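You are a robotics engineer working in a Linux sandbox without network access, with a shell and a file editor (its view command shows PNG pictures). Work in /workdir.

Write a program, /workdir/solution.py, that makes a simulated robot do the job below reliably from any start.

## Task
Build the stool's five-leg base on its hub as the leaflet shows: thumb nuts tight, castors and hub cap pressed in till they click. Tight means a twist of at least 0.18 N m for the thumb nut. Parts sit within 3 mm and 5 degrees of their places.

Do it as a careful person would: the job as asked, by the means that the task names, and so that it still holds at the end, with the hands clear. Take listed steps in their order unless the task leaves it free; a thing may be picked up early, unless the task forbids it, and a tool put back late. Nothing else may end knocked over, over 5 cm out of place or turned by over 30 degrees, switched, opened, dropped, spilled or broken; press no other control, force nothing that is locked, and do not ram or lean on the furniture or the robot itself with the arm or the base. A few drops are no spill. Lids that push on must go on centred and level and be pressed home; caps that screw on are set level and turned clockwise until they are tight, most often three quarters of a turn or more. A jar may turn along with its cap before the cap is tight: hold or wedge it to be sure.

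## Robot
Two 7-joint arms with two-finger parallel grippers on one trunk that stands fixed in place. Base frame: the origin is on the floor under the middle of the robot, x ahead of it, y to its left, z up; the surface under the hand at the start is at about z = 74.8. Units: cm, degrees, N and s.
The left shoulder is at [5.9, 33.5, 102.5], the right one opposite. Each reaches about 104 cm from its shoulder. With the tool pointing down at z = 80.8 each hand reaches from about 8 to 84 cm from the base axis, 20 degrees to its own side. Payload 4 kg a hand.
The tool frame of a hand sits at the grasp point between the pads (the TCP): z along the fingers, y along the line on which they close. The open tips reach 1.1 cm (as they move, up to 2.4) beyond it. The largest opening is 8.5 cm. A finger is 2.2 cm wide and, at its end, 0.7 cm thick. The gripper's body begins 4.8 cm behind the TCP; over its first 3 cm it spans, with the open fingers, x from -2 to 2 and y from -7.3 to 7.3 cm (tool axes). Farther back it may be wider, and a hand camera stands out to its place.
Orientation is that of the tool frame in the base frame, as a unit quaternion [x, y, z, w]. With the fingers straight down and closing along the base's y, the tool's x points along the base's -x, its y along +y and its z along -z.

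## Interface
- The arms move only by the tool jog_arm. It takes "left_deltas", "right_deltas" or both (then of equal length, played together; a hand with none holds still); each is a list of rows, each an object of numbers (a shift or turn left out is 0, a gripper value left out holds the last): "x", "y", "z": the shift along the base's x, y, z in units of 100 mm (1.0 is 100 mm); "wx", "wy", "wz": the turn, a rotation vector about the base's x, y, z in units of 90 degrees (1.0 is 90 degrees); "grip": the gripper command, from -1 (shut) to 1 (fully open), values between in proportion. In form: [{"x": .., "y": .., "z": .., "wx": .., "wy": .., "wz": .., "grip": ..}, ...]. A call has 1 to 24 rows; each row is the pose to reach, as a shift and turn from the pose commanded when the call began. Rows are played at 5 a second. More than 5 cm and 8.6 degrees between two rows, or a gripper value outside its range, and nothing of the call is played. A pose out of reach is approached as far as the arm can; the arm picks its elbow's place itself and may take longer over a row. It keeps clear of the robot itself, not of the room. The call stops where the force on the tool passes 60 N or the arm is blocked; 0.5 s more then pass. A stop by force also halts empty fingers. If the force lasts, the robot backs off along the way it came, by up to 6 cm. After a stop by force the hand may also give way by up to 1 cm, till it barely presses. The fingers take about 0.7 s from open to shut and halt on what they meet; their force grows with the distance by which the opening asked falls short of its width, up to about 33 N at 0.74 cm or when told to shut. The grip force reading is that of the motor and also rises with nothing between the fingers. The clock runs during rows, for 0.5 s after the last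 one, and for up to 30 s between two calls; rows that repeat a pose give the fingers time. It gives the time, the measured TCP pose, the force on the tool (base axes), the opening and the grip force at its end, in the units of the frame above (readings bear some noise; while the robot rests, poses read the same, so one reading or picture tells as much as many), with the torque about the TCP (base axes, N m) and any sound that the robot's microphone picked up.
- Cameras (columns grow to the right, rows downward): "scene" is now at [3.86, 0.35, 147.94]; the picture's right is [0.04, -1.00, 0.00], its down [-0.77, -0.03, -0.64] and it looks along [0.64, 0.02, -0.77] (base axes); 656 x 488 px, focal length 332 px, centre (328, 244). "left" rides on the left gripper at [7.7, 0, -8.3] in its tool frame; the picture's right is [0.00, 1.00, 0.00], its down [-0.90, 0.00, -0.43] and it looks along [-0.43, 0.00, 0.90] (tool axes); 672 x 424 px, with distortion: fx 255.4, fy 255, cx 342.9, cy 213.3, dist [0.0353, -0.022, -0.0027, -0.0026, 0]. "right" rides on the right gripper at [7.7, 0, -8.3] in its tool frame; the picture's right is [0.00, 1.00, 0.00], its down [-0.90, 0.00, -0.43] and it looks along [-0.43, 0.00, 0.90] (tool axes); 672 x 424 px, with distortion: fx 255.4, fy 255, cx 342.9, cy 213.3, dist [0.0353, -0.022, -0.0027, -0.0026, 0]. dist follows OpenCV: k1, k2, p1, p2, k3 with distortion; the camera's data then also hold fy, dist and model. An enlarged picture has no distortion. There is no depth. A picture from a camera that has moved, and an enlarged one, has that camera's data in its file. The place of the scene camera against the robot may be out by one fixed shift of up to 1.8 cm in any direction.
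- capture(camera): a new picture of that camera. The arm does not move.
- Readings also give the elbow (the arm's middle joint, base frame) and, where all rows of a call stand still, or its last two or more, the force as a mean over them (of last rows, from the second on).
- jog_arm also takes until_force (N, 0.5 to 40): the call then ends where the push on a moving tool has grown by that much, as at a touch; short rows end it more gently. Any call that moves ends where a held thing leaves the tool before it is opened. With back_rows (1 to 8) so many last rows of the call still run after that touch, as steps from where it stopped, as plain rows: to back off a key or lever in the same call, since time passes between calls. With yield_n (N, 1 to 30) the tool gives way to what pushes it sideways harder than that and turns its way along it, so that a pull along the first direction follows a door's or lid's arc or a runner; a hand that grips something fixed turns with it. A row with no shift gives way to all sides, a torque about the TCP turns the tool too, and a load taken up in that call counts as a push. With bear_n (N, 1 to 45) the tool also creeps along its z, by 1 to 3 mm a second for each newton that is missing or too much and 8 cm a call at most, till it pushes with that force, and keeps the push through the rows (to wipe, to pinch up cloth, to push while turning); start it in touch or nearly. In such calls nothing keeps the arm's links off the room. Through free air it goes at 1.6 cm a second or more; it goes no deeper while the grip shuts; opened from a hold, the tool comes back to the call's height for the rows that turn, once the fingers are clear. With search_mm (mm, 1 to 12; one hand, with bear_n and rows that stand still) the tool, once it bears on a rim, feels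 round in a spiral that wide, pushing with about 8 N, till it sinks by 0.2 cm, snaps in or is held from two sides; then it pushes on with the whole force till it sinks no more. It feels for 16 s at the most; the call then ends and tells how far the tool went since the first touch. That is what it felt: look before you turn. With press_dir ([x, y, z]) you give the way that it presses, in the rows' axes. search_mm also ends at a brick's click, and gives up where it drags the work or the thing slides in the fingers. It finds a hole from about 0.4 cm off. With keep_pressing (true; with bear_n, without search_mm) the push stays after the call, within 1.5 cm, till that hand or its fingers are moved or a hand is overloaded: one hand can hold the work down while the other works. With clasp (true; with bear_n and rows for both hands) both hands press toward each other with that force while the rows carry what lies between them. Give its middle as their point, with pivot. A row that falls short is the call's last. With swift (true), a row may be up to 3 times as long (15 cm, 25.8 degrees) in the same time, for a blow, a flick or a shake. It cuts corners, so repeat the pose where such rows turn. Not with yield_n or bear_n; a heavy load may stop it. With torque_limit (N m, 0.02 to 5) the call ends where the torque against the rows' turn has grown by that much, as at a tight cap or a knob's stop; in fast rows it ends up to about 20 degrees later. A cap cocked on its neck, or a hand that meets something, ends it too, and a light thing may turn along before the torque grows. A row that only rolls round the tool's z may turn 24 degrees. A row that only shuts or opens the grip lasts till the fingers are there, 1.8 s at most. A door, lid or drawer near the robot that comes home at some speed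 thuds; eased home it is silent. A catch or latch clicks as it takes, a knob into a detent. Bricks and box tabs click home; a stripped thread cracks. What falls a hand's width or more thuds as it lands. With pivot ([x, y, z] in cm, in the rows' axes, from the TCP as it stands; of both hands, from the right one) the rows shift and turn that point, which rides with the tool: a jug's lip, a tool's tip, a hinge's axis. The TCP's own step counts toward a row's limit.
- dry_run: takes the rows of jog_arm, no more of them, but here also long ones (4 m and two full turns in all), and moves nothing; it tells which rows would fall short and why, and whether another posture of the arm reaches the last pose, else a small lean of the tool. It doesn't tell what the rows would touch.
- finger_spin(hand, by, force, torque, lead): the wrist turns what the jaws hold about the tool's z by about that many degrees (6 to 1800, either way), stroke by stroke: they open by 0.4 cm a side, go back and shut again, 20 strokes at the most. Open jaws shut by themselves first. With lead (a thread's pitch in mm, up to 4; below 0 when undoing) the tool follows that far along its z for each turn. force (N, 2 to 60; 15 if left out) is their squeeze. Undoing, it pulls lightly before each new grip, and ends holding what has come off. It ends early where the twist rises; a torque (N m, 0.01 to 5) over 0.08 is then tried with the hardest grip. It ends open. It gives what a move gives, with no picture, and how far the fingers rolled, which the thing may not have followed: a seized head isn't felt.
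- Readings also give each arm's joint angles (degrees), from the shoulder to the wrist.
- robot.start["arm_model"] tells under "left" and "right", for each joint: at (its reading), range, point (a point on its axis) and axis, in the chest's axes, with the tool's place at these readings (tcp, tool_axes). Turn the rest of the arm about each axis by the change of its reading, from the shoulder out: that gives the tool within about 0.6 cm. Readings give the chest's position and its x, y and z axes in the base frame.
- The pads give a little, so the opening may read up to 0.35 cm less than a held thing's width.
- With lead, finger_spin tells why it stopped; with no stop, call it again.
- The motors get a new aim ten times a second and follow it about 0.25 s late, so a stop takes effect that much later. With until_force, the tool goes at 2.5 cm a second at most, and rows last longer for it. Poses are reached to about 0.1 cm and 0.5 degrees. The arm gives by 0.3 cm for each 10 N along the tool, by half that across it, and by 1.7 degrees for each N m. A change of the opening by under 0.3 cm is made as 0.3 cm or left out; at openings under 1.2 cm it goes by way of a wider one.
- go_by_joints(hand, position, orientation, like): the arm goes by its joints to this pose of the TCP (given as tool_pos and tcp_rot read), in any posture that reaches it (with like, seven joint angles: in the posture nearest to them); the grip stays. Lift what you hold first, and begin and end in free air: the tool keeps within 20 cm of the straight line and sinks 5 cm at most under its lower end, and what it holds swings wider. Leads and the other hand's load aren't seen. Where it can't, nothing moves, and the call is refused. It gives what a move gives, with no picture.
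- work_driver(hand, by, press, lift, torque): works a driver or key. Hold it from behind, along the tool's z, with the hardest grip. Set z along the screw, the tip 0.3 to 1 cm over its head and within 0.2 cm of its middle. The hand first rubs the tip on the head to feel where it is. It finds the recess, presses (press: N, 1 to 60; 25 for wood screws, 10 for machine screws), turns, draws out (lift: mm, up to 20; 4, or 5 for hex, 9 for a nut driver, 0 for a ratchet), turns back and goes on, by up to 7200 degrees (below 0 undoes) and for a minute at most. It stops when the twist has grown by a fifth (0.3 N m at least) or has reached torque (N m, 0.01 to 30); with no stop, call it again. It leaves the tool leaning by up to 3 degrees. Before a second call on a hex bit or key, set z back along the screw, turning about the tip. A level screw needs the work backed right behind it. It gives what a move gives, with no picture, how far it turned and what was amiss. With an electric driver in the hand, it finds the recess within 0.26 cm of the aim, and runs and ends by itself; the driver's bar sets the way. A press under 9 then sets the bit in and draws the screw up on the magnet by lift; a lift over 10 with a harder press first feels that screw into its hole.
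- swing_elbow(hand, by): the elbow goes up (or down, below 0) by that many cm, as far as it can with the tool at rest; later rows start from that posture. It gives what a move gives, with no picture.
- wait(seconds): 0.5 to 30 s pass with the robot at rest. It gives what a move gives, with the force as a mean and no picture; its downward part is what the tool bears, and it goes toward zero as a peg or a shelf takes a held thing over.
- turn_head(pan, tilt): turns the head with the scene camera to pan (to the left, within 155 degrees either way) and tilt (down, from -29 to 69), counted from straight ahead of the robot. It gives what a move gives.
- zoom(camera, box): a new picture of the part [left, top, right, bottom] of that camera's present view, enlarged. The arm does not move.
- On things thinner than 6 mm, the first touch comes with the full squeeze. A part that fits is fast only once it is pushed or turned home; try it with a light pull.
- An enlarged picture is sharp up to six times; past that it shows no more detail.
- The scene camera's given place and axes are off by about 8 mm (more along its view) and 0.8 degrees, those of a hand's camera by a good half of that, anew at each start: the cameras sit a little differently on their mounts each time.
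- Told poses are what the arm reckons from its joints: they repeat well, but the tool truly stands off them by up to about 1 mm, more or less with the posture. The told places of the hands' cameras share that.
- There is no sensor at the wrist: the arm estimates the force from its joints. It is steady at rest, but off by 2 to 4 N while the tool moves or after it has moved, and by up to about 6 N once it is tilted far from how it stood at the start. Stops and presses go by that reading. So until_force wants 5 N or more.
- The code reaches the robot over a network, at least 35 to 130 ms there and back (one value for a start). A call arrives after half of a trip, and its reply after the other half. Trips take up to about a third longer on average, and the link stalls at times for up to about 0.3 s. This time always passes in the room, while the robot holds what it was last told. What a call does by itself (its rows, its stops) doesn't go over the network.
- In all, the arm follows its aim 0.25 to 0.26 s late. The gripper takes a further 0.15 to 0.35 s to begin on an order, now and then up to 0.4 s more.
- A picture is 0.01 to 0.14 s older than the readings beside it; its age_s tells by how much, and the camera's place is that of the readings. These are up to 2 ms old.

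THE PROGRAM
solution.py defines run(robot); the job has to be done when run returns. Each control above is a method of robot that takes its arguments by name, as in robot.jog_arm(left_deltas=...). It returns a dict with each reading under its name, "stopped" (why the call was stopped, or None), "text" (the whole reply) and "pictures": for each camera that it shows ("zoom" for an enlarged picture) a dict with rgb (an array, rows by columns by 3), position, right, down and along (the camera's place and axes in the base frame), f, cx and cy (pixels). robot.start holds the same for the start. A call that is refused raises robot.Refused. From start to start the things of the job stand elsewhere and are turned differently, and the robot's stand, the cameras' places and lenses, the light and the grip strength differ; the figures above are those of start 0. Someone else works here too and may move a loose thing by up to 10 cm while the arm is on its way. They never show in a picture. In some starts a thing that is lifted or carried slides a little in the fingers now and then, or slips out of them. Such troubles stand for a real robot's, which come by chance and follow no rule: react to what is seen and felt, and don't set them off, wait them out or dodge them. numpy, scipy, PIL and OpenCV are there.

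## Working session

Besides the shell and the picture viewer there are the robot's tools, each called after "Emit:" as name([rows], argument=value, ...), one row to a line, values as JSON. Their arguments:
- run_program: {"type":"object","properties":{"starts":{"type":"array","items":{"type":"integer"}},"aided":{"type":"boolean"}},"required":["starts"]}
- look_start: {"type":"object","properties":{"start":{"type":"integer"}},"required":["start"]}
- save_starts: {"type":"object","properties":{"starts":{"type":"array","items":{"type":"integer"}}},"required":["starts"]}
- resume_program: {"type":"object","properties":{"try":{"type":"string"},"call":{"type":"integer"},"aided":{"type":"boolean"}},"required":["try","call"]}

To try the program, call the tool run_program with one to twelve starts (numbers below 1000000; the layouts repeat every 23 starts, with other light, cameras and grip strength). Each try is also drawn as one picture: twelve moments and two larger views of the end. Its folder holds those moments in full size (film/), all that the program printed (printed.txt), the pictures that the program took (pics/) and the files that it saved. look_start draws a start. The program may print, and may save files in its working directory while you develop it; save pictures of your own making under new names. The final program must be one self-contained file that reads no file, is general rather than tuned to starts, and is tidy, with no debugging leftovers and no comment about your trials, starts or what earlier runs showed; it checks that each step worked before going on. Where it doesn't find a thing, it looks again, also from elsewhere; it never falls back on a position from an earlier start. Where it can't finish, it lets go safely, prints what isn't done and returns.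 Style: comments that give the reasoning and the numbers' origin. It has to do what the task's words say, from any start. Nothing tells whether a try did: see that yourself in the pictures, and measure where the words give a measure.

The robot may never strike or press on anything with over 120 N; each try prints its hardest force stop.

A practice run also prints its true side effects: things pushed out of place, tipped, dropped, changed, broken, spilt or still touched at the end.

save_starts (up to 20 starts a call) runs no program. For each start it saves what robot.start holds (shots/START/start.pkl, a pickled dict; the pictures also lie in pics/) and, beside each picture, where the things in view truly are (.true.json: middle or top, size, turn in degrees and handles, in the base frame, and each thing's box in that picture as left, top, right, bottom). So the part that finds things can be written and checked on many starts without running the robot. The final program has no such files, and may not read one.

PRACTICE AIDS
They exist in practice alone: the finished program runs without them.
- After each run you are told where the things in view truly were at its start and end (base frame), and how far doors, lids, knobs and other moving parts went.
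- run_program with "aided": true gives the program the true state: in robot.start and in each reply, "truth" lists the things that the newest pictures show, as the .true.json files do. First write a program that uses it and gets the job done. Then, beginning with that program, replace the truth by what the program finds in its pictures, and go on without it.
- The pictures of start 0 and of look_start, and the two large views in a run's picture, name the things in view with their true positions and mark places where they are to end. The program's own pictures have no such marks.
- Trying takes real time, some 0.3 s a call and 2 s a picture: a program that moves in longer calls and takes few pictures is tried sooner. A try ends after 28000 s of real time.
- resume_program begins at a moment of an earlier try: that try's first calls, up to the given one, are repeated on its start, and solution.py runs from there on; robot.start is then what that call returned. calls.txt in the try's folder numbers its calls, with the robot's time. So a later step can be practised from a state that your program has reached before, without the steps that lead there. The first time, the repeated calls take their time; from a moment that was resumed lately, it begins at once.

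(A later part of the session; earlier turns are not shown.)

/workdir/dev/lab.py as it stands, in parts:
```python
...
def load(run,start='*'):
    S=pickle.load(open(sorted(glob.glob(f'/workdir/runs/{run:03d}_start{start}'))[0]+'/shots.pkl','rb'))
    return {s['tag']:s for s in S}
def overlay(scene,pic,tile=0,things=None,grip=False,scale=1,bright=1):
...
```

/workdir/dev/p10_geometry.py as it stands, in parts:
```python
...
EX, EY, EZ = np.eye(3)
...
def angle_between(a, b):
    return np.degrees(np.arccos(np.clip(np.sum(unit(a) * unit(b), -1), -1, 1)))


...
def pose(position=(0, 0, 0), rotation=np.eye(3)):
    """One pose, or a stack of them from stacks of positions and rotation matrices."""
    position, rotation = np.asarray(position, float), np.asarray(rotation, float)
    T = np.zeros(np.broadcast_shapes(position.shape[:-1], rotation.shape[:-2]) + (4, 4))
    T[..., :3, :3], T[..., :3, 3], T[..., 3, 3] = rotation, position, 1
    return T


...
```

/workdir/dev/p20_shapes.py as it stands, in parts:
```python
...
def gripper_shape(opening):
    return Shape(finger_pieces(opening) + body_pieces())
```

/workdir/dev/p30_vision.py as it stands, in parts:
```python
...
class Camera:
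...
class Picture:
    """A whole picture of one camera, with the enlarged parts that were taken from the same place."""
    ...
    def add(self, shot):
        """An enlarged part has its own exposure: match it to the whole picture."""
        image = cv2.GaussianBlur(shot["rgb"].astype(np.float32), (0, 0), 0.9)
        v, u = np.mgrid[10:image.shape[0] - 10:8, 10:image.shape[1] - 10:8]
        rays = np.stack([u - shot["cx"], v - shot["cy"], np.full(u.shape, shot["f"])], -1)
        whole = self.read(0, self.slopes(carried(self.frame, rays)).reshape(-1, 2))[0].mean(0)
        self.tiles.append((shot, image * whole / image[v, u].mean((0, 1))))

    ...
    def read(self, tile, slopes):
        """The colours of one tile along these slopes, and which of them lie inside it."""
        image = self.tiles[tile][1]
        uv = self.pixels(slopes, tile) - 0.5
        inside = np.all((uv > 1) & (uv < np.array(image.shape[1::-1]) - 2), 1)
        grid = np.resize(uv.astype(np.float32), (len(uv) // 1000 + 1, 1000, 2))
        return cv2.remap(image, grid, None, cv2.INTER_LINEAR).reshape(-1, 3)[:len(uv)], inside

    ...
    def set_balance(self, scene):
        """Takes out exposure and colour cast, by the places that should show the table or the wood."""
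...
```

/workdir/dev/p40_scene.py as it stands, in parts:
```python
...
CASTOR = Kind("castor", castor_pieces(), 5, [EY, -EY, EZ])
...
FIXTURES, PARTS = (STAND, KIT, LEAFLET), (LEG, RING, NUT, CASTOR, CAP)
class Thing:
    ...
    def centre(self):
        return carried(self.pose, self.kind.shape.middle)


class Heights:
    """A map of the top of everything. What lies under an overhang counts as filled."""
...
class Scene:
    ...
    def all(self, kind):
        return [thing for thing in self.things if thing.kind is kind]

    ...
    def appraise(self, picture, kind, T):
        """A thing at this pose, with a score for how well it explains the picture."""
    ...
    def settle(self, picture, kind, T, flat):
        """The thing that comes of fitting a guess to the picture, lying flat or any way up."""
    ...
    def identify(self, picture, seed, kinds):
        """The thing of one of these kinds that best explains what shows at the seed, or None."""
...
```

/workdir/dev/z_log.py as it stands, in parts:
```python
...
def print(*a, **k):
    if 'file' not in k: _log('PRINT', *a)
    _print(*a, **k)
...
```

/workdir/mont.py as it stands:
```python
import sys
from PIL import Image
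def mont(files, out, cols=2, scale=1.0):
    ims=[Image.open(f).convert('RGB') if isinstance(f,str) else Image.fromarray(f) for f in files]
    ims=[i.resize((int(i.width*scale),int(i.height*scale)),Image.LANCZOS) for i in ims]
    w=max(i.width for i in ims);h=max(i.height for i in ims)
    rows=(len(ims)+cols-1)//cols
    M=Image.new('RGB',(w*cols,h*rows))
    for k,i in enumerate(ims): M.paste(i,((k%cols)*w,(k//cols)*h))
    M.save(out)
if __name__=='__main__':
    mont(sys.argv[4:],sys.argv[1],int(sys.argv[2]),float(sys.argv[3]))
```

```bash
cd /workdir; ls runs/012_start5 | grep -v look | head; head -70 runs/012_start5/log.txt | cut -c1-260
```

```text
calls.log
calls.txt
film
film.png
log.txt
pics
printed.txt
solution.py
#12 t14 table 20 ['kit[ 63.9 -35.7  76.1]/0 e0.47', 'hub[63.4 -2.4 78.3]/0 e0.55', 'leaflet[97.3 -4.9 87.7]/0 e0.89']
#36 t72 calibrated left [-0.09  0.01 -0.17  0.09  0.17  0.28] [0. 0. 0.] [60.02 -0.48 77.65 -0.    0.   -0.15]
#62 t129 calibrated right [ 0.5  -0.01  1.09 -0.32 -0.4  -0.12] [ 0.03 -0.05  0.09] [60.02 -0.48 77.65 -0.    0.   -0.15]
#62 t129 table 20 ['hub[61.5 -0.5 77.8]/0 e0.55', 'kit[ 61.5 -33.6  75.7]/0 e0.65', 'leaflet[95.3 -3.1 87.3]/0 e0.95']
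#65 t143 inspect right thumb nut[ 66.3 -30.2  76. ]/0 e0.92 -> free[ 66. -41.  75.] c0.5 w2.6+2.0 lean 0/0
#69 t150 TRANSFER right thumb nut[ 66.4 -29.9  76.5]/0 e0.77 -> free[ 66. -41.  75.] c-1.0 w2.6+2.0 lean 0/0
#78 t169    in hand [ 0.06 -0.    0.23  0.02 -0.94  0.  ] goal [0. 0. 0.] true[-0.17  0.05 -0.28]/1
#81 t172    lower True [-0.04  0.01  0.26 -0.11  0.23  0.  ] F [0.9, 0.2, 0.4]
#85 t176 inspect right thumb nut[ 48.6 -22.   76. ]/0 e0.85 -> free[ 59. -49.  74.] c6.6 w2.6+0.6 lean 30/30
#89 t185 inspect right thumb nut[ 48.7 -22.1  76. ]/0 e0.78 -> free[ 59. -49.  74.] c4.7 w2.6+0.6 lean 0/0
#92 t189 TRANSFER right thumb nut[ 48.8 -21.9  76.5]/0 e0.71 -> free[ 59. -49.  74.] c1.3 w2.6+0.8 lean 15/15
#93 t189    short row 11 (row 11: joint 7 at its end (1 is at the shoulder); short by 1.1 cm and 56.0 degrees; another posture of the arm reaches the last pose)
#93 t189 inspect right thumb nut[ 48.8 -21.9  76.5]/0 e0.71 -> free[ 59. -49.  74.] c3.0 w2.6+0.8 lean 15/15
#97 t200 TRANSFER right thumb nut[ 48.8 -22.   76. ]/0 e0.75 -> free[ 59. -49.  74.] c3.3 w2.6+0.6 lean 0/0
#107 t218    in hand [ 0.11  0.01 -0.01 -0.07 -0.71 -0.  ] goal [0. 0. 0.] true[-0.03  0.04 -0.11]/1
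#110 t221    lower True [ 0.03 -0.05  0.1  -0.06 -0.44 -0.  ] F [0.6, 0.3, 0.3]
#114 t225 inspect right castor[ 44.9 -15.1  76.5]/79 e0.58 -> kit[ 67. -25.  80.] c4.3 w4.8+1.3 lean 37/45
#118 t233    refresh 1s new castor[ 46.4 -15.1  77.3]/119 e0.42; gone castor[ 44.9 -15.1  76.5]
#118 t233 inspect right castor[46.4 -3.3 77.4]/90 e0.57 -> free[ 46. -53.  76.] c7.4 w4.8+2.0 lean 0/0
#123 t244    refresh 0s new castor[ 46.7 -14.   77.8]/134 e0.41; gone castor[ 46.4 -15.1  77.3]
#123 t244 TRANSFER right castor[46.6 -3.6 77.4]/90 e0.76 -> free[ 46. -53.  76.] c5.9 w4.8+2.0 lean 0/0
#124 t244    short row 10, 11 (row 10: joint 6, 7 at its end (1 is at the shoulder); short by 1.1 cm and 37.0 degrees; another posture of the arm reaches the last pose)
#124 t244 inspect right castor[ 59.  -20.   76.2]/90 e0.78 -> free[ 80. -48.  76.] c7.8 w4.3+2.0 lean 15/15
#128 t254 TRANSFER right castor[ 58.9 -20.1  76.2]/90 e0.78 -> free[ 80. -48.  76.] c7.0 w4.3+1.3 lean 15/15
#138 t273    in hand [-0.18 -0.21  0.28 -5.31 -2.24 -4.42] goal [0. 0. 0.] true[0.3  0.32 0.24]/90
#141 t277    lower True [-0.05 -0.13  0.06  0.11 -0.    0.02] F [1.1, -0.8, 0.8]
#145 t281 inspect right castor[46.6 -3.6 77.4]/90 e0.76 -> free[ 46. -53.  76.] c7.9 w4.8+2.0 lean 15/15
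#149 t289 TRANSFER right castor[46.6 -3.4 77.4]/90 e0.71 -> free[ 46. -53.  76.] c6.4 w4.8+2.0 lean 15/15
#160 t313    in hand [ 0.18  0.05 -0.15  0.07 -0.35 -0.46] goal [0. 0. 0.] true[-0.12  0.14 -0.07]/90
#163 t317    lower True [0.05 0.09 0.   0.02 0.07 0.17] F [-0.4, 0.5, 0.2]
#167 t321 inspect right castor[62.2 -8.9 77.5]/90 e0.83 -> free[ 83. -35.  76.] c9.5 w4.3+2.0 lean 15/15
#171 t328 TRANSFER right castor[62.2 -8.9 77.4]/90 e0.81 -> free[ 83. -35.  76.] c8.0 w4.3+2.0 lean 15/15
#181 t347    in hand [-0.29  0.37 -0.08  5.36  1.72  4.38] goal [0. 0. 0.] true[-0.24 -0.07 -0.24]/90
#184 t350    lower True [ 0.11  0.32 -0.04  0.02 -0.12 -0.14] F [-0.4, -0.3, 1.3]
#188 t354 inspect left castor[ 46.7 -14.   77.8]/134 e0.41 -> free[76. 15. 76.] c10.2 w4.3+2.0 lean 30/30
#196 t372    refresh 0s new castor[ 44.9 -15.2  76.5]/79 e0.65; gone castor[ 46.7 -14.   77.8]
#196 t372 inspect right castor[ 44.9 -15.2  76.5]/79 e0.65 -> kit[ 67. -25.  80.] c5.9 w4.8+1.3 lean 37/45
#202 t387    refresh 0s new castor[ 46.5 -15.1  77.3]/120 e0.43; gone castor[ 44.9 -15.2  76.5]
#202 t387 inspect right castor[ 46.5 -15.1  77.3]/120 e0.43 -> free[76. 18. 76.] c11.9 w4.3+2.0 lean 48/30
#206 t396    refresh 0s new castor[ 45.  -15.7  76.5]/80 e0.59; gone castor[ 46.5 -15.1  77.3]
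#206 t396 inspect right castor[ 45.  -15.7  76.5]/80 e0.59 -> kit[ 67. -25.  80.] c3.2 w4.8+2.0 lean 37/45
#211 t405    refresh 0s new castor[ 46.4 -15.2  77.5]/128 e0.36; gone castor[ 45.  -15.7  76.5]
#211 t405 inspect right castor[ 46.4 -15.2  77.5]/128 e0.36 -> free[76. 18. 76.] c12.0 w4.3+2.0 lean 51/30
#216 t414 inspect right castor[ 46.  -15.   77.1]/116 e0.46 -> free[77. 17. 78.] c15.7 w4.4+2.0 lean 43/50
#221 t427    refresh 0s new castor[ 45.4 -14.6  77.5]/33 e0.23; gone castor[ 46.  -15.   77.1]
#221 t427 inspect right castor[ 45.4 -14.6  77.5]/33 e0.23 -> kit[ 46. -23.  80.] c0.8 w4.8+2.0 lean 21/15
#227 t442    refresh 0s new castor[ 44.9 -15.3  76.5]/81 e0.71; gone castor[ 45.4 -14.6  77.5]
#227 t442 inspect right castor[ 44.9 -15.3  76.5]/81 e0.71 -> kit[ 67. -25.  80.] c11.7 w4.8+0.6 lean 39/45
#232 t452    refresh 0s new castor[ 47.  -14.6  77.4]/113 e0.34; gone castor[ 44.9 -15.3  76.5]
#232 t452 inspect left castor[ 47.  -14.6  77.4]/113 e0.34 -> free[76. 15. 76.] c9.0 w4.3+2.0 lean 10/30
#238 t469    refresh 0s new castor[ 44.9 -15.3  76.5]/80 e0.79; gone castor[ 47.  -14.6  77.4]
#238 t469 inspect right castor[ 44.9 -15.3  76.5]/80 e0.79 -> kit[ 67. -25.  80.] c13.3 w4.8+2.0 lean 38/45
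#244 t484    refresh 0s new castor[ 46.9 -14.5  77.3]/113 e0.33; gone castor[ 44.9 -15.3  76.5]
#244 t484 inspect left castor[ 46.9 -14.5  77.3]/113 e0.33 -> free[76. 15. 76.] c8.9 w4.3+2.0 lean 16/15
#249 t499    refresh 0s new castor[ 44.9 -15.2  76.5]/80 e0.72; gone castor[ 46.9 -14.5  77.3]
#249 t499 inspect right castor[ 44.9 -15.2  76.5]/80 e0.72 -> kit[ 67. -25.  80.] c17.2 w4.8+2.0 lean 37/45
#254 t513    refresh 0s new castor[ 47.  -14.5  77.5]/115 e0.36; gone castor[ 44.9 -15.2  76.5]
#254 t513 inspect left castor[ 47.  -14.5  77.5]/115 e0.36 -> free[76. 15. 76.] c9.1 w4.3+2.0 lean 11/30
#259 t528    refresh 0s new castor[ 44.9 -15.3  76.5]/81 e0.79; gone castor[ 47.  -14.5  77.5]
#259 t528 inspect right castor[ 44.9 -15.3  76.5]/81 e0.79 -> kit[ 67. -25.  80.] c21.3 w4.8+2.0 lean 38/45
#264 t543    refresh 0s new castor[ 46.8 -14.4  77.5]/117 e0.28; gone castor[ 44.9 -15.3  76.5]
#264 t543 inspect left castor[ 46.8 -14.4  77.5]/117 e0.28 -> free[76. 15. 76.] c9.1 w4.3+2.0 lean 14/30
#269 t558    refresh 0s new castor[ 44.9 -15.2  76.5]/80 e0.79; gone castor[ 46.8 -14.4  77.5]
#269 t558 inspect right castor[ 44.9 -15.2  76.5]/80 e0.79 -> kit[ 67. -25.  80.] c25.2 w4.8+2.0 lean 37/45
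#274 t573    refresh 0s new castor[ 46.8 -14.6  77.4]/114 e0.36; gone castor[ 44.9 -15.2  76.5]
#274 t573 inspect left castor[ 46.8 -14.6  77.4]/114 e0.36 -> free[76. 15. 76.] c9.1 w4.3+2.0 lean 13/30
#279 t588    refresh 0s new castor[ 44.9 -15.3  76.5]/80 e0.81; gone castor[ 46.8 -14.6  77.4]
#279 t588 inspect right castor[ 44.9 -15.3  76.5]/80 e0.81 -> kit[ 67. -25.  80.] c29.9 w4.8+1.3 lean 37/45
#285 t603    refresh 0s new castor[ 46.5 -15.1  77.3]/118 e0.41; gone castor[ 44.9 -15.3  76.5]
#285 t603 inspect right castor[ 46.5 -15.1  77.3]/118 e0.41 -> free[76. 18. 76.] c11.9 w4.3+2.0 lean 48/30
```

```bash
cd /workdir; wc -l runs/012_start6/log.txt; head -60 runs/012_start6/log.txt | cut -c1-260; tail -5 runs/012_start6/log.txt | cut -c1-260; cat dev/lab.py
```

```text
236 runs/012_start6/log.txt
#12 t14 table 20 ['kit[ 47.1 -33.7  76.1]/0 e0.68', 'hub[47.1 -0.7 78.3]/0 e0.60', 'leaflet[80.5  1.5 87.7]/0 e0.95']
#35 t71 calibrated left [-0.19 -0.1  -0.06 -0.06  0.47  0.07] [0. 0. 0.] [44.85 -0.6  77.71  0.   -0.    0.21]
#60 t121 calibrated right [-0.06  0.03  0.08  0.22 -0.33  0.24] [-0.14 -0.03  0.13] [44.85 -0.6  77.71  0.   -0.    0.21]
#60 t121 table 20 ['hub[46.4 -0.6 77.9]/0 e0.60', 'kit[ 46.6 -33.5  75.7]/0 e0.63', 'leaflet[79.6  1.8 87.3]/0 e0.95']
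#65 t141 inspect left castor[ 28.9 -16.6  76.3]/90 e0.87 -> kit[ 40. -26.  80.] c5.3 w4.8+2.0 lean 45/45
#69 t161 inspect left castor[ 28.9 -16.6  76.3]/90 e0.87 -> kit[ 31. -24.  80.] c4.7 w4.8+2.0 lean 45/45
#71 t165 inspect left castor[ 54.5 -11.6  77.5]/90 e0.81 -> free[69. 30. 76.] c7.2 w4.8+2.0 lean 0/0
#75 t176 TRANSFER left castor[ 54.4 -11.6  77.5]/90 e0.81 -> free[69. 30. 76.] c5.7 w4.8+2.0 lean 0/0
#84 t195    in hand [ 0.14 -0.06 -0.02 -0.15 -0.43  0.2 ] goal [0. 0. 0.] true[ 0.2   0.06 -0.11]/90
#87 t199    lower True [-0.03  0.05  0.01  0.11  0.29 -0.16] F [0.9, -0.6, 2.1]
#91 t203 inspect left castor[ 43.2 -12.4  77.5]/90 e0.63 -> free[65. 40. 76.] c8.2 w4.3+2.0 lean 0/0
#96 t214 TRANSFER left castor[ 43.3 -12.3  77.5]/90 e0.78 -> free[65. 40. 76.] c6.7 w4.3+2.0 lean 0/0
#106 t233    in hand [-0.05  0.   -0.03 -0.05  0.08 -0.8 ] goal [0. 0. 0.] true[ 0.05  0.46 -0.3 ]/90
#109 t236    lower True [ 0.02  0.09 -0.01  0.03  0.11  0.05] F [0.0, -1.4, 2.4]
#113 t241 inspect left castor[ 28.9 -16.6  76.3]/90 e0.87 -> kit[ 32. -26.  80.] c8.5 w4.8+2.0 lean 45/45
#116 t251 inspect left castor[ 28.9 -16.6  76.3]/90 e0.87 -> kit[ 31. -24.  80.] c8.7 w4.8+2.0 lean 45/45
#118 t253 inspect left castor[ 42.1 -20.2  76.3]/90 e0.87 -> free[51. 45. 76.] c9.0 w4.8+1.3 lean 0/0
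#123 t262 TRANSFER left castor[ 42.1 -20.2  76.3]/90 e0.66 -> free[51. 45. 76.] c7.5 w4.8+1.3 lean 0/0
#133 t281    in hand [ 0.08 -0.07 -0.04 -0.07 -0.59 -0.15] goal [0. 0. 0.] true[-0.09  0.11 -0.05]/89
#136 t285    lower True [-0.03  0.01  0.05  0.05 -0.25  0.07] F [0.0, -0.8, 2.3]
#140 t289 inspect left castor[ 28.9 -16.6  76.3]/90 e0.87 -> kit[ 32. -26.  80.] c12.5 w4.8+2.0 lean 45/45
#144 t305 inspect left castor[ 28.9 -16.6  76.3]/90 e0.87 -> kit[ 31. -24.  80.] c12.7 w4.8+2.0 lean 45/45
#145 t306 inspect left castor[ 28.9 -16.6  76.3]/90 e0.87 -> kit[ 32. -26.  80.] c16.5 w4.8+2.0 lean 45/45
#146 t307 inspect left castor[ 28.9 -16.6  76.3]/90 e0.87 -> kit[ 31. -24.  80.] c16.7 w4.8+2.0 lean 45/45
#147 t308 inspect left castor[ 28.9 -16.6  76.3]/90 e0.87 -> kit[ 32. -26.  80.] c20.5 w4.8+2.0 lean 45/45
#148 t309 inspect left castor[ 28.9 -16.6  76.3]/90 e0.87 -> kit[ 31. -24.  80.] c20.7 w4.8+2.0 lean 45/45
#149 t310 inspect left castor[ 28.9 -16.6  76.3]/90 e0.87 -> kit[ 32. -26.  80.] c24.5 w4.8+2.0 lean 45/45
#150 t312 inspect left castor[ 28.9 -16.6  76.3]/90 e0.87 -> kit[ 31. -24.  80.] c24.7 w4.8+2.0 lean 45/45
#151 t313 inspect left castor[ 28.9 -16.6  76.3]/90 e0.87 -> kit[ 32. -26.  80.] c28.5 w4.8+2.0 lean 45/45
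#152 t314 inspect left castor[ 28.9 -16.6  76.3]/90 e0.87 -> kit[ 31. -24.  80.] c28.7 w4.8+2.0 lean 45/45
#153 t315 inspect left castor[ 28.9 -16.6  76.3]/90 e0.87 -> kit[ 32. -26.  80.] c32.5 w4.8+2.0 lean 45/45
#154 t316 inspect left castor[ 28.9 -16.6  76.3]/90 e0.87 -> kit[ 31. -24.  80.] c32.7 w4.8+2.0 lean 45/45
#155 t317 inspect left castor[ 28.9 -16.6  76.3]/90 e0.87 -> kit[ 32. -26.  80.] c36.5 w4.8+2.0 lean 45/45
#156 t318 inspect left castor[ 28.9 -16.6  76.3]/90 e0.87 -> kit[ 31. -24.  80.] c36.7 w4.8+2.0 lean 45/45
#157 t319 inspect left castor[ 28.9 -16.6  76.3]/90 e0.87 -> kit[ 32. -26.  80.] c40.5 w4.8+2.0 lean 45/45
#158 t320 inspect left castor[ 28.9 -16.6  76.3]/90 e0.87 -> kit[ 31. -24.  80.] c40.7 w4.8+2.0 lean 45/45
#159 t322 inspect left castor[ 28.9 -16.6  76.3]/90 e0.87 -> kit[ 32. -26.  80.] c44.5 w4.8+2.0 lean 45/45
#160 t323 inspect left castor[ 28.9 -16.6  76.3]/90 e0.87 -> kit[ 31. -24.  80.] c44.7 w4.8+2.0 lean 45/45
#161 t324 inspect left castor[ 28.9 -16.6  76.3]/90 e0.87 -> kit[ 32. -26.  80.] c48.5 w4.8+2.0 lean 45/45
#162 t325 inspect left castor[ 28.9 -16.6  76.3]/90 e0.87 -> kit[ 31. -24.  80.] c48.7 w4.8+2.0 lean 45/45
#163 t326 inspect left castor[ 28.9 -16.6  76.3]/90 e0.87 -> kit[ 32. -26.  80.] c52.5 w4.8+2.0 lean 45/45
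#164 t327 inspect left castor[ 28.9 -16.6  76.3]/90 e0.87 -> kit[ 31. -24.  80.] c52.7 w4.8+2.0 lean 45/45
#165 t328 inspect left castor[ 28.9 -16.6  76.3]/90 e0.87 -> kit[ 32. -26.  80.] c56.5 w4.8+2.0 lean 45/45
#166 t330 inspect left castor[ 28.9 -16.6  76.3]/90 e0.87 -> kit[ 31. -24.  80.] c56.7 w4.8+2.0 lean 45/45
#167 t331 inspect left castor[ 28.9 -16.6  76.3]/90 e0.87 -> kit[ 32. -26.  80.] c60.5 w4.8+2.0 lean 45/45
#168 t332 inspect left castor[ 28.9 -16.6  76.3]/90 e0.87 -> kit[ 31. -24.  80.] c60.7 w4.8+2.0 lean 45/45
#169 t333 inspect left castor[ 28.9 -16.6  76.3]/90 e0.87 -> kit[ 32. -26.  80.] c64.5 w4.8+2.0 lean 45/45
#170 t334 inspect left castor[ 28.9 -16.6  76.3]/90 e0.87 -> kit[ 31. -24.  80.] c64.7 w4.8+2.0 lean 45/45
#171 t335 inspect left castor[ 28.9 -16.6  76.3]/90 e0.87 -> kit[ 32. -26.  80.] c68.5 w4.8+2.0 lean 45/45
#172 t337 inspect left castor[ 28.9 -16.6  76.3]/90 e0.87 -> kit[ 31. -24.  80.] c68.7 w4.8+2.0 lean 45/45
#173 t338 inspect left castor[ 28.9 -16.6  76.3]/90 e0.87 -> kit[ 32. -26.  80.] c72.5 w4.8+2.0 lean 45/45
#174 t339 inspect left castor[ 28.9 -16.6  76.3]/90 e0.87 -> kit[ 31. -24.  80.] c72.7 w4.8+2.0 lean 45/45
#175 t340 inspect left castor[ 28.9 -16.6  76.3]/90 e0.87 -> kit[ 32. -26.  80.] c76.5 w4.8+2.0 lean 45/45
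#176 t341 inspect left castor[ 28.9 -16.6  76.3]/90 e0.87 -> kit[ 31. -24.  80.] c76.7 w4.8+2.0 lean 45/45
#177 t342 inspect left castor[ 28.9 -16.6  76.3]/90 e0.87 -> kit[ 32. -26.  80.] c80.5 w4.8+2.0 lean 45/45
#178 t344 inspect left castor[ 28.9 -16.6  76.3]/90 e0.87 -> kit[ 31. -24.  80.] c80.7 w4.8+2.0 lean 45/45
#179 t345 inspect left castor[ 28.9 -16.6  76.3]/90 e0.87 -> kit[ 32. -26.  80.] c84.5 w4.8+2.0 lean 45/45
#180 t346 inspect left castor[ 28.9 -16.6  76.3]/90 e0.87 -> kit[ 31. -24.  80.] c84.7 w4.8+2.0 lean 45/45
#181 t347 inspect left castor[ 28.9 -16.6  76.3]/90 e0.87 -> kit[ 32. -26.  80.] c88.5 w4.8+2.0 lean 45/45
#182 t348 inspect left castor[ 28.9 -16.6  76.3]/90 e0.87 -> kit[ 31. -24.  80.] c88.7 w4.8+2.0 lean 45/45
#357 t608 PRINT Not done: clamp ring, 1 of 1 not in place
#357 t608 PRINT Not done: thumb nut, 5 of 5 not in place
#357 t608 PRINT Not done: castor, 5 of 5 not in place
#357 t608 PRINT Not done: hub cap, 1 of 1 not in place
#357 t608 end real 462 s
import sys,glob,pickle,time,json
sys.path.insert(0,'/workdir')
from mont import mont
for f in sorted(glob.glob('/workdir/dev/p[0-9][0-9]_*.py')): exec(compile(open(f).read(),f,'exec'))
np.set_printoptions(precision=2,suppress=True,linewidth=170)
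def load(run,start='*'):
    S=pickle.load(open(sorted(glob.glob(f'/workdir/runs/{run:03d}_start{start}'))[0]+'/shots.pkl','rb'))
    return {s['tag']:s for s in S}
def overlay(scene,pic,tile=0,things=None,grip=False,scale=1,bright=1):
    im=np.clip(pic.tiles[tile][1]*pic.balance*bright,0,255).astype(np.uint8)
    im=cv2.resize(im,None,fx=scale,fy=scale,interpolation=cv2.INTER_CUBIC)
    B=[(t.kind.shape,t.pose) for t in (scene.things if things is None else things)]+([pic.gripper] if grip and pic.gripper else [])
    for sh,T in B:
        if sh is (pic.gripper or [0])[0]: P=sh.edge_points[sh.cast(carried(inverse(T),pic.eye),sh.edge_points-carried(inverse(T),pic.eye))[0]>.99]
        else: P=sh.outline(carried(inverse(T),pic.eye),2000)[0]
        for u in (pic.pixels(pic.slopes(carried(T,P)),tile)*scale-.5): cv2.circle(im,(int(u[0]*16),int(u[1]*16)),8,(255,0,255),-1,cv2.LINE_AA,4)
    return im
def top(scene,pic,c=(60,0),half=(36,70),size=.1,things=None):
    x,y=np.meshgrid(np.arange(half[0],-half[0],-size)+c[0],np.arange(half[1],-half[1],-size)+c[1],indexing='ij')
    z=scene.table_height+1.5
    im=np.clip(pic.colours(np.stack([x,y,0*x+z],-1))[0],0,255).astype(np.uint8)
    def px(P):
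        P=pic.eye+(P-pic.eye)*((z-pic.eye[2])/(P[:,2:]-pic.eye[2])); return np.c_[(half[1]+c[1]-P[:,1])/size,(half[0]+c[0]-P[:,0])/size]
    for t in (scene.things if things is None else things):
        sh=t.kind.shape
        for u in px(carried(t.pose,sh.outline(carried(inverse(t.pose),pic.eye),2000)[0])): cv2.circle(im,(int(u[0]*16),int(u[1]*16)),6,(255,0,255),-1,cv2.LINE_AA,4)
    cv2.polylines(im,[px(np.c_[scene.table,[scene.table_height]*4]).astype(np.int32)],True,(255,255,0))
    return im
def head(s):
    S=load(10 if s in(3,8,9) else 11,s); pic=Picture(Camera('scene'),S['full'])
    for t in S:
        if t[0]=='t' and t!='truth': pic.add(S[t])
    tr=S['truth']['truth']
    while isinstance(tr,dict): tr=tr.get('things') or tr.get('scene')
    return S,pic,tr

def tpose(t):
    return np.array(t['centre'])
NAMES={'stool leg':LEG,'clamp ring':RING,'thumb nut':NUT,'stool castor':CASTOR,'hub cap':CAP}
def tcentre(th):
    return carried(th.pose,{LEG:(6.25,0,1.2),CASTOR:(0,0,-1.4),NUT:(0,0,1.2),RING:(0,0,.6),CAP:(0,0,.9)}[th.kind])
def survey0(s):
    S,pic,tr=head(s); sc=Scene()
    pic.set_balance(sc); sc.find_table(pic); pic.set_balance(sc)
    sc.search(pic,FIXTURES,(60,0),75); pic.set_balance(sc)
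    sc.refresh(pic,np.array([60.,0,75]),65)
    return S,pic,tr,sc
def compare(sc,tr,tol=.6,ttol=8,align=True):
    pairs=[]; out=[]
    for t in tr:
        k=NAMES.get(t['name']); L=sc.all(k)
        if not L: out.append('MISSING '+t['name']); continue
        th=min(L,key=lambda th:np.linalg.norm(tcentre(th)-t['centre'])); pairs.append((t,th,tcentre(th)-t['centre']))
    D=np.array([p[2] for p in pairs]); A=np.array([[1,*p[0]['centre'][:2]] for p in pairs])
    if align:
        w=(np.linalg.norm(D-np.median(D,0),axis=1)<1.5)*1.
        for _ in range(4):
            R=D-A@np.linalg.lstsq(A*w[:,None],D*w[:,None],rcond=None)[0]; w=1/(1+(np.linalg.norm(R,axis=1)/.3)**2)
        D=R
    for (t,th,_),d in zip(pairs,D):
        tilt=angle_between(th.pose[:3,2],EZ); dy=wrapped(heading(th.pose[:3,0])-t['yaw']) if th.kind is LEG else 0
        if np.linalg.norm(d)>tol or abs(tilt-t['tilt'])>ttol or abs(dy)>4: out.append('%s@%s d%s tilt %.0f/%d dy %.0f c%.1f e%.2f'%(th.kind.name,t['centre'],d.round(1),tilt,t['tilt'],dy,th.colour,th.edges))
    return out
```

```bash
cd /workdir; sed -n '62,72p;112,118p;145,147p' runs/012_start6/calls.log | cut -c1-420; echo; grep -n -m40 -E "TRANSFER.* leg|in hand|lower|sits|PRINT|take|stopped|heard" runs/012_start5/log.txt | tail -22 | cut -c1-220; echo; grep -E "TRANSFER.* leg|in hand|lower|sits|PRINT|take|stopped|heard" runs/012_start0/log.txt | head -70 | cut -c1-200
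```

```text
62 t137 jog_arm right 17  p[48.01, -15.88, 91.66] F[-0.4, 0.4, -0.2] T[-0.32, 0.04, -0.15] w8.53 q[-3, 37, -47, 93, 34, 68, 5]  
63 t141 jog_arm right 17  p[50.28, -25.14, 93.18] F[-0.7, 1.4, -0.4] T[-0.4, 0.29, -0.12] w8.53 q[-14, 30, -35, 95, 19, 61, -28]  
64 t141 capture   {'camera': 'right'}  {'taken': ''}
65 t141 zoom   {'camera': 'right'}  {'1.30 times; it has an f, cx and cy of its own': ''}
66 t149 jog_arm right 18  p[28.23, -59.91, 103.88] F[-0.8, 0.3, 0.5] T[-0.2, -0.03, -0.07] w8.53 q[-76, 9, -29, 100, 4, 73, 56]  
67 t150 jog_arm left 1  grip 6.8 p[27.99, 60.06, 103.96] F[0.0, -1.5, 0.4] T[0.42, -0.09, 0.09] w6.85 q[-83, 9, -37, 100, 6, 73, 55]  
68 t154 jog_arm left 17  p[25.82, 18.96, 93.41] F[-0.4, 0.0, 1.4] T[0.03, 0.1, 0.1] w6.85 q[-54, -44, -74, 130, -27, 56, 68]  
69 t161 jog_arm left 17  p[24.13, -11.8, 85.55] F[0.5, 1.0, 3.0] T[-0.2, 0.47, 0.13] w6.85 q[-91, -53, -169, 73, 22, 80, 30]  {'left hand out of reach, approached as far as the arm can': 'row 13 (row 13: the arm would meet the other arm; short by 0.6 cm and 1.0 degrees)'}
70 t164 jog_arm left 12  p[24.13, -11.79, 85.56] F[0.4, 0.8, 2.5] T[-0.12, 0.4, 0.09] w6.85 q[-91, -53, -169, 73, 22, 80, 30]  {'left hand out of reach, approached as far as the arm can': 'row 1 (row 1: the arm would meet the other arm; short by 0.4 cm and 7.0 degrees)'}
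71 t165 jog_arm left 12  p[24.13, -11.8, 85.56] F[0.4, 0.8, 2.5] T[-0.11, 0.41, 0.07] w6.85 q[-91, -53, -169, 73, 22, 80, 30]  {'left hand out of reach, approached as far as the arm can': 'row 1 (row 1: the arm would meet the other arm; short by 0.4 cm and 7.0 degrees)'}
72 t172 jog_arm left 16  p[39.87, -11.81, 85.88] F[-0.8, -0.1, 0.9] T[-0.08, -0.07, 0.07] w6.85 q[-103, -52, -145, 71, -8, 66, 16]  
112 t241 capture   {'camera': 'left'}  {'taken': ''}
113 t241 zoom   {'camera': 'left'}  {'2.53 times; it has an f, cx and cy of its own': ''}
114 t244 jog_arm left 1  grip 6.8 p[65.47, 40.05, 86.21] F[1.6, -0.9, -1.2] T[0.41, 0.12, -0.18] w6.76 q[-167, -57, -128, 66, -43, 76, 35]  
115 t247 jog_arm left 15  p[44.59, 9.04, 84.58] F[1.0, 0.2, 0.2] T[0.07, 0.17, 0.02] w6.76 q[-101, -46, -125, 104, -21, 43, 48]  
116 t251 jog_arm left 15  p[29.37, -13.56, 83.42] F[0.5, -0.5, 1.4] T[-0.04, 0.3, 0.08] w6.76 q[-90, -59, -155, 67, 13, 76, 38]  {'left hand out of reach, approached as far as the arm can': 'row 11 (row 11: the arm would meet the other arm; short by 0.3 cm and 1.0 degrees)'}
117 t253 jog_arm left 12  p[29.42, -13.53, 83.45] F[-0.5, -0.4, 1.7] T[-0.05, 0.15, -0.02] w6.76 q[-90, -59, -155, 67, 12, 77, 38]  {'left hand out of reach, approached as far as the arm can': 'row 1 (row 1: the arm would meet the other arm; short by 0.4 cm and 6.0 degrees)'}
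118 t253 jog_arm left 12  p[29.4, -13.52, 83.44] F[-0.6, -0.4, 1.7] T[-0.04, 0.14, -0.03] w6.76 q[-90, -59, -155, 67, 12, 77, 38]  {'left hand out of reach, approached as far as the arm can': 'row 1 (row 1: the arm would meet the other arm; short by 0.4 cm and 7.0 degrees)'}
145 t306 jog_arm left 23  p[27.62, -12.29, 83.6] F[0.0, -0.4, 1.8] T[0.1, 0.32, -0.11] w6.8 q[-91, -56, -162, 72, 17, 76, 18]  {'left hand out of reach, approached as far as the arm can': 'row 2 (row 2: the arm would meet the other arm; short by 0.5 cm and 6.0 degrees)'}
146 t307 jog_arm left 10  p[27.61, -12.28, 83.58] F[0.0, -0.4, 1.7] T[0.1, 0.31, -0.12] w6.8 q[-91, -56, -162, 72, 17, 76, 18]  {'left hand out of reach, approached as far as the arm can': 'row 1 (row 1: the arm would meet the other arm; short by 1.1 cm and 3.0 degrees)'}
147 t308 jog_arm left 21  p[27.61, -12.29, 83.58] F[-0.1, -0.4, 1.8] T[0.1, 0.32, -0.14] w6.8 q[-91, -56, -162, 72, 17, 76, 18]  {'left hand out of reach, approached as far as the arm can': 'row 1 (row 1: the arm would meet the other arm; short by 0.5 cm and 7.0 degrees)'}

83:#348 t722    in hand [ 0.01  0.03 -0.05  0.1   0.63 -0.25] goal [-0.   -0.01 -0.  ] true[ 0.    0.03 -0.16]/0
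84:#352 t731    lower True [-0.03 -0.04  0.1  -0.26  0.05 -0.16] F [-0.4, -0.6, 2.5]
85:#356 t735    sits False true[ 0.02 -0.09 -0.05]/0
86:#356 t735 TRANSFER left leg[63.6 10.3 78.9]/0 e0.81 -> hub[62.  4. 78.] c-1.4 w3.0+2.0 lean 0/0
87:#366 t748    in hand [ 0.04  0.03 -0.03  0.05  0.31 -0.63] goal [-0.01 -0.01  0.  ] true[-0.05 -0.01 -0.2 ]/0
88:#370 t756    lower True [-0.03 -0.03  0.08  0.02 -0.15 -0.2 ] F [-2.5, 0.6, 3.5]
89:#374 t761    sits False true[ 0.02 -0.09 -0.05]/0
90:#374 t761 TRANSFER left leg[63.6 10.3 78.9]/0 e0.83 -> hub[62.  4. 78.] c-1.4 w3.0+2.0 lean 0/0
91:#384 t774    in hand [-0.01  0.02 -0.09  0.01  0.44 -0.46] goal [-0.   -0.01 -0.  ] true[-0.04  0.04 -0.11]/0
92:#388 t783    lower True [ 0.04 -0.03  0.05  0.08 -0.35 -0.05] F [0.3, 1.0, 1.0]
93:#392 t787    sits False true[-0.08  0.11 -0.04]/0
94:#392 t787 TRANSFER left leg[63.6 10.4 78.9]/0 e0.82 -> hub[62.  4. 78.] c-1.4 w3.0+2.0 lean 0/0
95:#402 t800    in hand [ 0.07  0.04  0.04  0.16  0.58 -0.3 ] goal [ 0.   -0.02 -0.01] true[-0.08  0.02 -0.09]/0
96:#406 t809    lower True [ 0.04  0.    0.02  0.01 -0.19 -0.11] F [-1.3, 0.6, 3.8]
97:#410 t814    sits False true[ 0.01  0.02 -0.04]/0
98:#410 t814 TRANSFER left leg[63.6 10.4 78.9]/0 e0.81 -> hub[62.  4. 78.] c-1.4 w3.0+2.0 lean 0/0
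99:#420 t827    in hand [ 0.01  0.04 -0.02  0.19  0.38 -0.13] goal [ 0.01 -0.04 -0.01] true[-0.02  0.01 -0.13]/0
100:#424 t836    lower True [ 0.03 -0.06  0.08 -0.09 -0.18 -0.03] F [0.9, 0.5, 1.1]
101:#428 t840    sits False true[ 0.01  0.04 -0.04]/0
102:#428 t840 TRANSFER left leg[63.7 10.4 78.9]/0 e0.83 -> hub[62.  4. 78.] c-1.4 w3.0+2.0 lean 0/0
103:#438 t853    in hand [-0.03  0.02  0.04  0.08  0.64 -0.28] goal [-0.    0.   -0.01] true[-0.09  0.01 -0.1 ]/0
104:#442 t862    lower True [-0.07 -0.03  0.06 -0.1  -0.09 -0.29] F [0.1, -0.7, 1.2]

#78 t155    in hand [-0.21 -0.03  0.14  0.27  6.24 -0.49] goal [ 0.06 -0.04 -0.  ] true[ 0.15 -0.12  0.02]/4
#81 t161    lower True [-0.02 -0.01 -0.04  0.07  0.14  0.05] F [0.3, -1.3, 1.7]
#107 t210    in hand [ 0.01  0.01 -0.13  0.23  0.09 -0.06] goal [-0.04  0.01 -0.  ] true[ 0.14 -0.08 -0.04]/0
#110 t215    lower True [ 0.01 -0.06 -0.05 -0.06 -0.1   0.35] F [-0.7, -2.6, 1.1]
#129 t246    in hand [-0.09 -0.31  0.11 -4.78  1.62 -1.8 ] goal [0. 0. 0.] true[ 0.26  0.22 -0.09]/90
#132 t250    lower True [ 0.01  0.08 -0.03  0.05 -0.17 -0.2 ] F [0.5, 0.1, -0.5]
#139 t260 TRANSFER left leg[48.9 37.  75.2]/0 e0.93 -> hub[52.  9. 78.] c-1.2 w3.0+2.0 lean 0/0
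#144 t263 TRANSFER left leg[48.9 37.  75.2]/0 e0.91 -> hub[46.  7. 78.] c0.2 w2.7+2.0 lean 15/15
#154 t284    in hand [ 0.11  0.03  0.05  0.16  0.15 -0.06] goal [ 0.02 -0.01 -0.01] true[ 0.07  0.12 -0.05]/0
#158 t292    lower True [ 0.06 -0.04  0.03 -0.03  0.22  0.05] F [-0.5, 0.6, -1.2]
#162 t296    sits False true[-0.01  0.17 -0.02]/0
#162 t296 TRANSFER left leg[40.7 11.2 78.8]/0 e0.88 -> hub[46.  7. 78.] c-1.4 w3.0+2.0 lean 0/0
#171 t309    in hand [ 0.01  0.07 -0.    0.25 -0.02  0.29] goal [-0.02 -0.03 -0.01] true[ 0.07  0.08 -0.02]/0
#175 t317    lower True [-0.02  0.03  0.06  0.01  0.3  -0.32] F [-0.5, 0.1, 0.2]
#179 t321    sits False true[ 0.12  0.09 -0.02]/0
#179 t321 TRANSFER left leg[40.7 11.1 78.8]/0 e0.89 -> hub[46.  7. 78.] c-1.4 w3.0+2.0 lean 0/0
#189 t334    in hand [-0.15  0.08  0.05  0.32 -0.   -0.01] goal [-0.03  0.   -0.  ] true[ 0.07  0.1  -0.11]/0
#193 t342    lower True [ 0.02 -0.02  0.07 -0.29 -0.11  0.08] F [1.0, 0.9, -0.7]
#197 t346    sits False true[ 0.04  0.15 -0.02]/0
#197 t346 TRANSFER left leg[40.6 11.2 78.8]/0 e0.88 -> hub[46.  7. 78.] c-1.4 w3.0+2.0 lean 0/0
#207 t360    in hand [ 0.02  0.07  0.06  0.27 -0.42  0.15] goal [-0.01 -0.02 -0.02] true[-0.01  0.09 -0.05]/1
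#211 t368    lower True [-0.06  0.    0.06 -0.01  0.27 -0.07] F [-1.3, 1.1, 1.4]
#215 t372    sits False true[ 0.11  0.08 -0.01]/0
#215 t372 TRANSFER left leg[40.7 11.1 78.8]/0 e0.87 -> hub[46.  7. 78.] c-1.4 w3.0+2.0 lean 0/0
#225 t385    in hand [-0.03  0.01  0.04  0.    0.41  0.3 ] goal [ 0.01 -0.01 -0.  ] true[ 0.04  0.1  -0.07]/1
#229 t393    lower True [-0.05  0.03  0.07 -0.15  0.12 -0.22] F [-1.5, -0.3, 0.5]
#233 t397    sits False true[ 0.09  0.06 -0.02]/0
#233 t397 TRANSFER left leg[40.7 11.1 78.8]/0 e0.88 -> hub[46.  7. 78.] c-1.4 w3.0+2.0 lean 0/0
#243 t410    in hand [-0.04  0.07 -0.01  0.28 -0.13  0.13] goal [-0.01 -0.02 -0.01] true[ 0.02  0.13 -0.03]/0
#247 t418    lower True [ 0.02  0.01  0.03  0.04 -0.02 -0.05] F [-0.4, -0.3, -1.3]
#251 t422    sits False true[ 0.11  0.08 -0.01]/0
#251 t422 TRANSFER left leg[40.7 11.2 78.8]/0 e0.87 -> hub[46.  7. 78.] c-1.4 w3.0+2.0 lean 0/0
#261 t435    in hand [ 0.01  0.03  0.04  0.14 -0.3   0.1 ] goal [ 0.03 -0.   -0.01] true[-0.    0.06  0.  ]/1
#265 t443    lower True [-0.03 -0.    0.04  0.15 -0.08 -0.03] F [-0.7, 1.1, 0.8]
#269 t446    sits False true[ 0.08  0.06 -0.01]/0
#269 t446 TRANSFER left leg[40.7 11.1 78.8]/0 e0.88 -> hub[46.  7. 78.] c-1.4 w3.0+2.0 lean 0/0
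#279 t460    in hand [ 0.02  0.07  0.06  0.32 -0.49  0.02] goal [-0.   -0.01 -0.01] true[ 0.07  0.11 -0.05]/1
#283 t468    lower True [-0.07 -0.02  0.05  0.05  0.23  0.16] F [-0.2, -0.8, 0.0]
#287 t472    sits False true[ 0.11  0.07 -0.02]/0
#287 t472 TRANSFER left leg[40.7 11.2 78.8]/0 e0.87 -> hub[46.  7. 78.] c-1.4 w3.0+2.0 lean 0/0
#297 t485    in hand [-0.03  0.    0.01 -0.11  0.1   0.74] goal [ 0. -0. -0.] true[ 0.01  0.09 -0.09]/0
#301 t494    lower True [-0.07  0.03  0.06  0.    0.07 -0.19] F [0.0, 0.2, -0.9]
#305 t497    sits False true[ 0.1   0.06 -0.02]/0
#305 t497 TRANSFER left leg[40.7 11.1 78.8]/0 e0.88 -> hub[46.  7. 78.] c-1.4 w3.0+2.0 lean 0/0
#315 t510    in hand [ 0.07  0.08 -0.06  0.33  0.35 -0.15] goal [-0.02 -0.01 -0.01] true[ 0.1   0.13 -0.01]/1
#319 t519    lower True [-0.02  0.03  0.06  0.07  0.24 -0.13] F [-0.6, 1.1, 0.4]
#323 t523    sits False true[ 0.12  0.07 -0.02]/0
#323 t523 TRANSFER left leg[40.7 11.1 78.8]/0 e0.88 -> hub[46.  7. 78.] c-1.4 w3.0+2.0 lean 0/0
#333 t536    in hand [-0.01  0.07  0.01  0.26  0.29  0.14] goal [-0.01 -0.04 -0.  ] true[ 0.08  0.15 -0.09]/0
#337 t544    lower True [ 0.1   0.04  0.04 -0.01 -0.11 -0.07] F [0.1, 0.1, -1.3]
#341 t548    sits False true[-0.09  0.09 -0.02]/0
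#341 t548 TRANSFER left leg[40.6 11.1 78.8]/0 e0.89 -> hub[46.  7. 78.] c-1.4 w3.0+2.0 lean 0/0
#351 t560    in hand [-0.05  0.06 -0.04  0.24  0.46  0.33] goal [-0.01  0.   -0.  ] true[-0.01  0.11 -0.09]/0
#355 t569    lower True [-0.12  0.03  0.04 -0.06 -0.08 -0.13] F [0.0, -0.6, 0.0]
#359 t572    sits False true[ 0.11  0.05 -0.02]/0
#359 t572 TRANSFER left leg[40.7 11.1 78.8]/0 e0.89 -> hub[46.  7. 78.] c-1.4 w3.0+2.0 lean 0/0
#369 t585    in hand [-0.05  0.04  0.    0.21  0.35 -0.3 ] goal [-0.01  0.   -0.01] true[ 0.05  0.04 -0.03]/0
#373 t594    lower True [-0.01  0.04  0.08  0.08  0.2  -0.25] F [-0.9, -0.6, -0.2]
#377 t597    sits False true[ 0.02  0.05 -0.02]/0
#377 t597 TRANSFER left leg[40.7 11.1 78.8]/0 e0.89 -> hub[46.  7. 78.] c-1.4 w3.0+2.0 lean 0/0
#387 t611    in hand [-0.02  0.07 -0.04  0.32 -0.04  0.16] goal [-0.02 -0.01 -0.  ] true[ 0.05  0.14 -0.05]/0
#391 t619    lower True [-0.02 -0.02  0.06  0.19  0.24 -0.08] F [-0.1, -0.6, 0.7]
#395 t623    sits False true[ 0.03  0.17 -0.02]/0
#395 t623 TRANSFER left leg[40.7 11.2 78.8]/0 e0.90 -> hub[46.  7. 78.] c-1.4 w3.0+2.0 lean 0/0
#405 t636    in hand [-0.04  0.04 -0.01  0.16  0.21  0.4 ] goal [ 0.   -0.02 -0.01] true[ 0.06  0.12 -0.02]/0
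#409 t645    lower True [-0.09  0.02  0.03  0.06 -0.08  0.14] F [-0.6, 0.4, 1.1]
#413 t649    sits False true[ 0.1   0.08 -0.01]/0
#413 t649 TRANSFER left leg[40.7 11.1 78.8]/0 e0.87 -> hub[46.  7. 78.] c-1.4 w3.0+2.0 lean 0/0
#423 t662    in hand [-0.05  0.04 -0.06  0.04  0.1   0.68] goal [-0. -0. -0.] true[ 0.06  0.08 -0.01]/1
#427 t670    lower True [-0.04  0.01  0.04 -0.11 -0.05 -0.13] F [-1.0, 0.1, 0.3]
```

```bash
cd /workdir; tail -qn1 runs/012_start*/log.txt; cat >> dev/lab.py <<'EOF'

KINDS={k.name:k for k in FIXTURES+PARTS}
def look(run,start,n):
    fs=sorted(glob.glob(f'/workdir/runs/{run:03d}_start{start}/look*.pkl')); f=min(fs,key=lambda f:abs(int(f[-8:-4])-n))
    d=pickle.load(open(f,'rb')); sc=Scene(); sc.table,sc.table_height=d['table'],d['h']
    for name,T,fixed,e in d['things']:
        t=Thing(KINDS[name],T); t.fixed=fixed; t.edges=e; sc.things.append(t)
    sc.ground=Heights(sc,[t for t in sc.things if t.fixed])
    tiles=[dict(s,rgb=cv2.imdecode(s['rgb'],1)) for s in d['tiles']]
    cam=Camera(d['cam']); cam.mount=d['mount']
    pic=Picture(cam,tiles[0],d['offset'],(gripper_shape(round(d['opening'],1)),d['tool']) if d['tool'] is not None else None)
    for s in tiles[1:]: pic.add(s)
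    pic.set_balance(sc)
    if d['tool'] is None: pic.set_balance(sc)
    return sc,pic,d
def desc(t): return 'None' if t is None else '%s%s/%.0f s%.1f c%.2f e%.2f'%(t.kind.name,t.centre.round(1),angle_between(t.pose[:3,2],EZ),t.score,t.colour,t.edges)
def near(sc,kind,p): return min(sc.all(kind),key=lambda t:np.linalg.norm(t.centre[:len(p)]-p))
def show(ims,cols=2,name='a',width=560):
    ims=[cv2.resize(i,(width,int(i.shape[0]*width/i.shape[1])),interpolation=cv2.INTER_AREA) for i in ims]
    h=max(i.shape[0] for i in ims); ims=[np.pad(i,((0,h-i.shape[0]),(0,0),(0,0))) for i in ims]
    while len(ims)%cols: ims.append(0*ims[0])
    cv2.imwrite(f'/workdir/tmp/{name}.png',np.vstack([np.hstack(ims[k:k+cols]) for k in range(0,len(ims),cols)])[...,::-1])
EOF
cat > tmp/a.py <<'EOF'
exec(open('/workdir/dev/lab.py').read())
ims=[]
for n in (202,238):
    sc,pic,d=look(12,5,n)
    t=near(sc,CASTOR,(45,-15)); print(desc(t))
    ims.append(overlay(sc,pic,1,[t]))
    sc.things.remove(t)
    a=sc.appraise(pic,CASTOR,t.pose); print(' as is',desc(a))
    a=sc.settle(pic,CASTOR,t.pose,False); print(' settle',desc(a))
    b=sc.identify(pic,t.centre,[CASTOR]); print(' ident',desc(b))
    ims.append(overlay(sc,pic,1,[b]))
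    print([ (x['centre'],x['tilt']) for x in d['truth'] if 'castor' in x['name']])
show(ims)
EOF
python tmp/a.py
```

```text
#3820 t5530 end real 3296 s
#3582 t5457 end real 2858 s
#357 t608 end real 462 s
castor[ 44.9 -15.2  76.5]/79 s0.0 c0.00 e0.65
 as is castor[ 44.9 -15.2  76.5]/79 s20.3 c0.70 e0.18
 settle castor[ 44.6 -15.4  76.5]/81 s56.5 c0.75 e0.48
 ident castor[ 46.5 -15.1  77.3]/120 s59.6 c1.38 e0.43
[([44.8, -15.4, 76.5], 80), ([46.2, -51.2, 76.2], 90), ([81.5, -48.4, 76.2], 90), ([83.5, -33.9, 76.2], 90), ([82.1, -24.0, 76.2], 90)]
castor[ 47.  -14.6  77.4]/113 s0.0 c0.00 e0.34
 as is castor[ 47.  -14.6  77.4]/113 s17.7 c0.79 e0.17
 settle castor[ 46.7 -14.6  77.1]/105 s27.4 c1.01 e0.21
 ident castor[ 44.9 -15.3  76.5]/80 s111.9 c2.54 e0.79
[([44.8, -15.4, 76.5], 80), ([46.2, -51.2, 76.2], 90), ([81.5, -48.4, 76.2], 90), ([83.5, -33.9, 76.2], 90), ([82.1, -24.0, 76.2], 90)]
```

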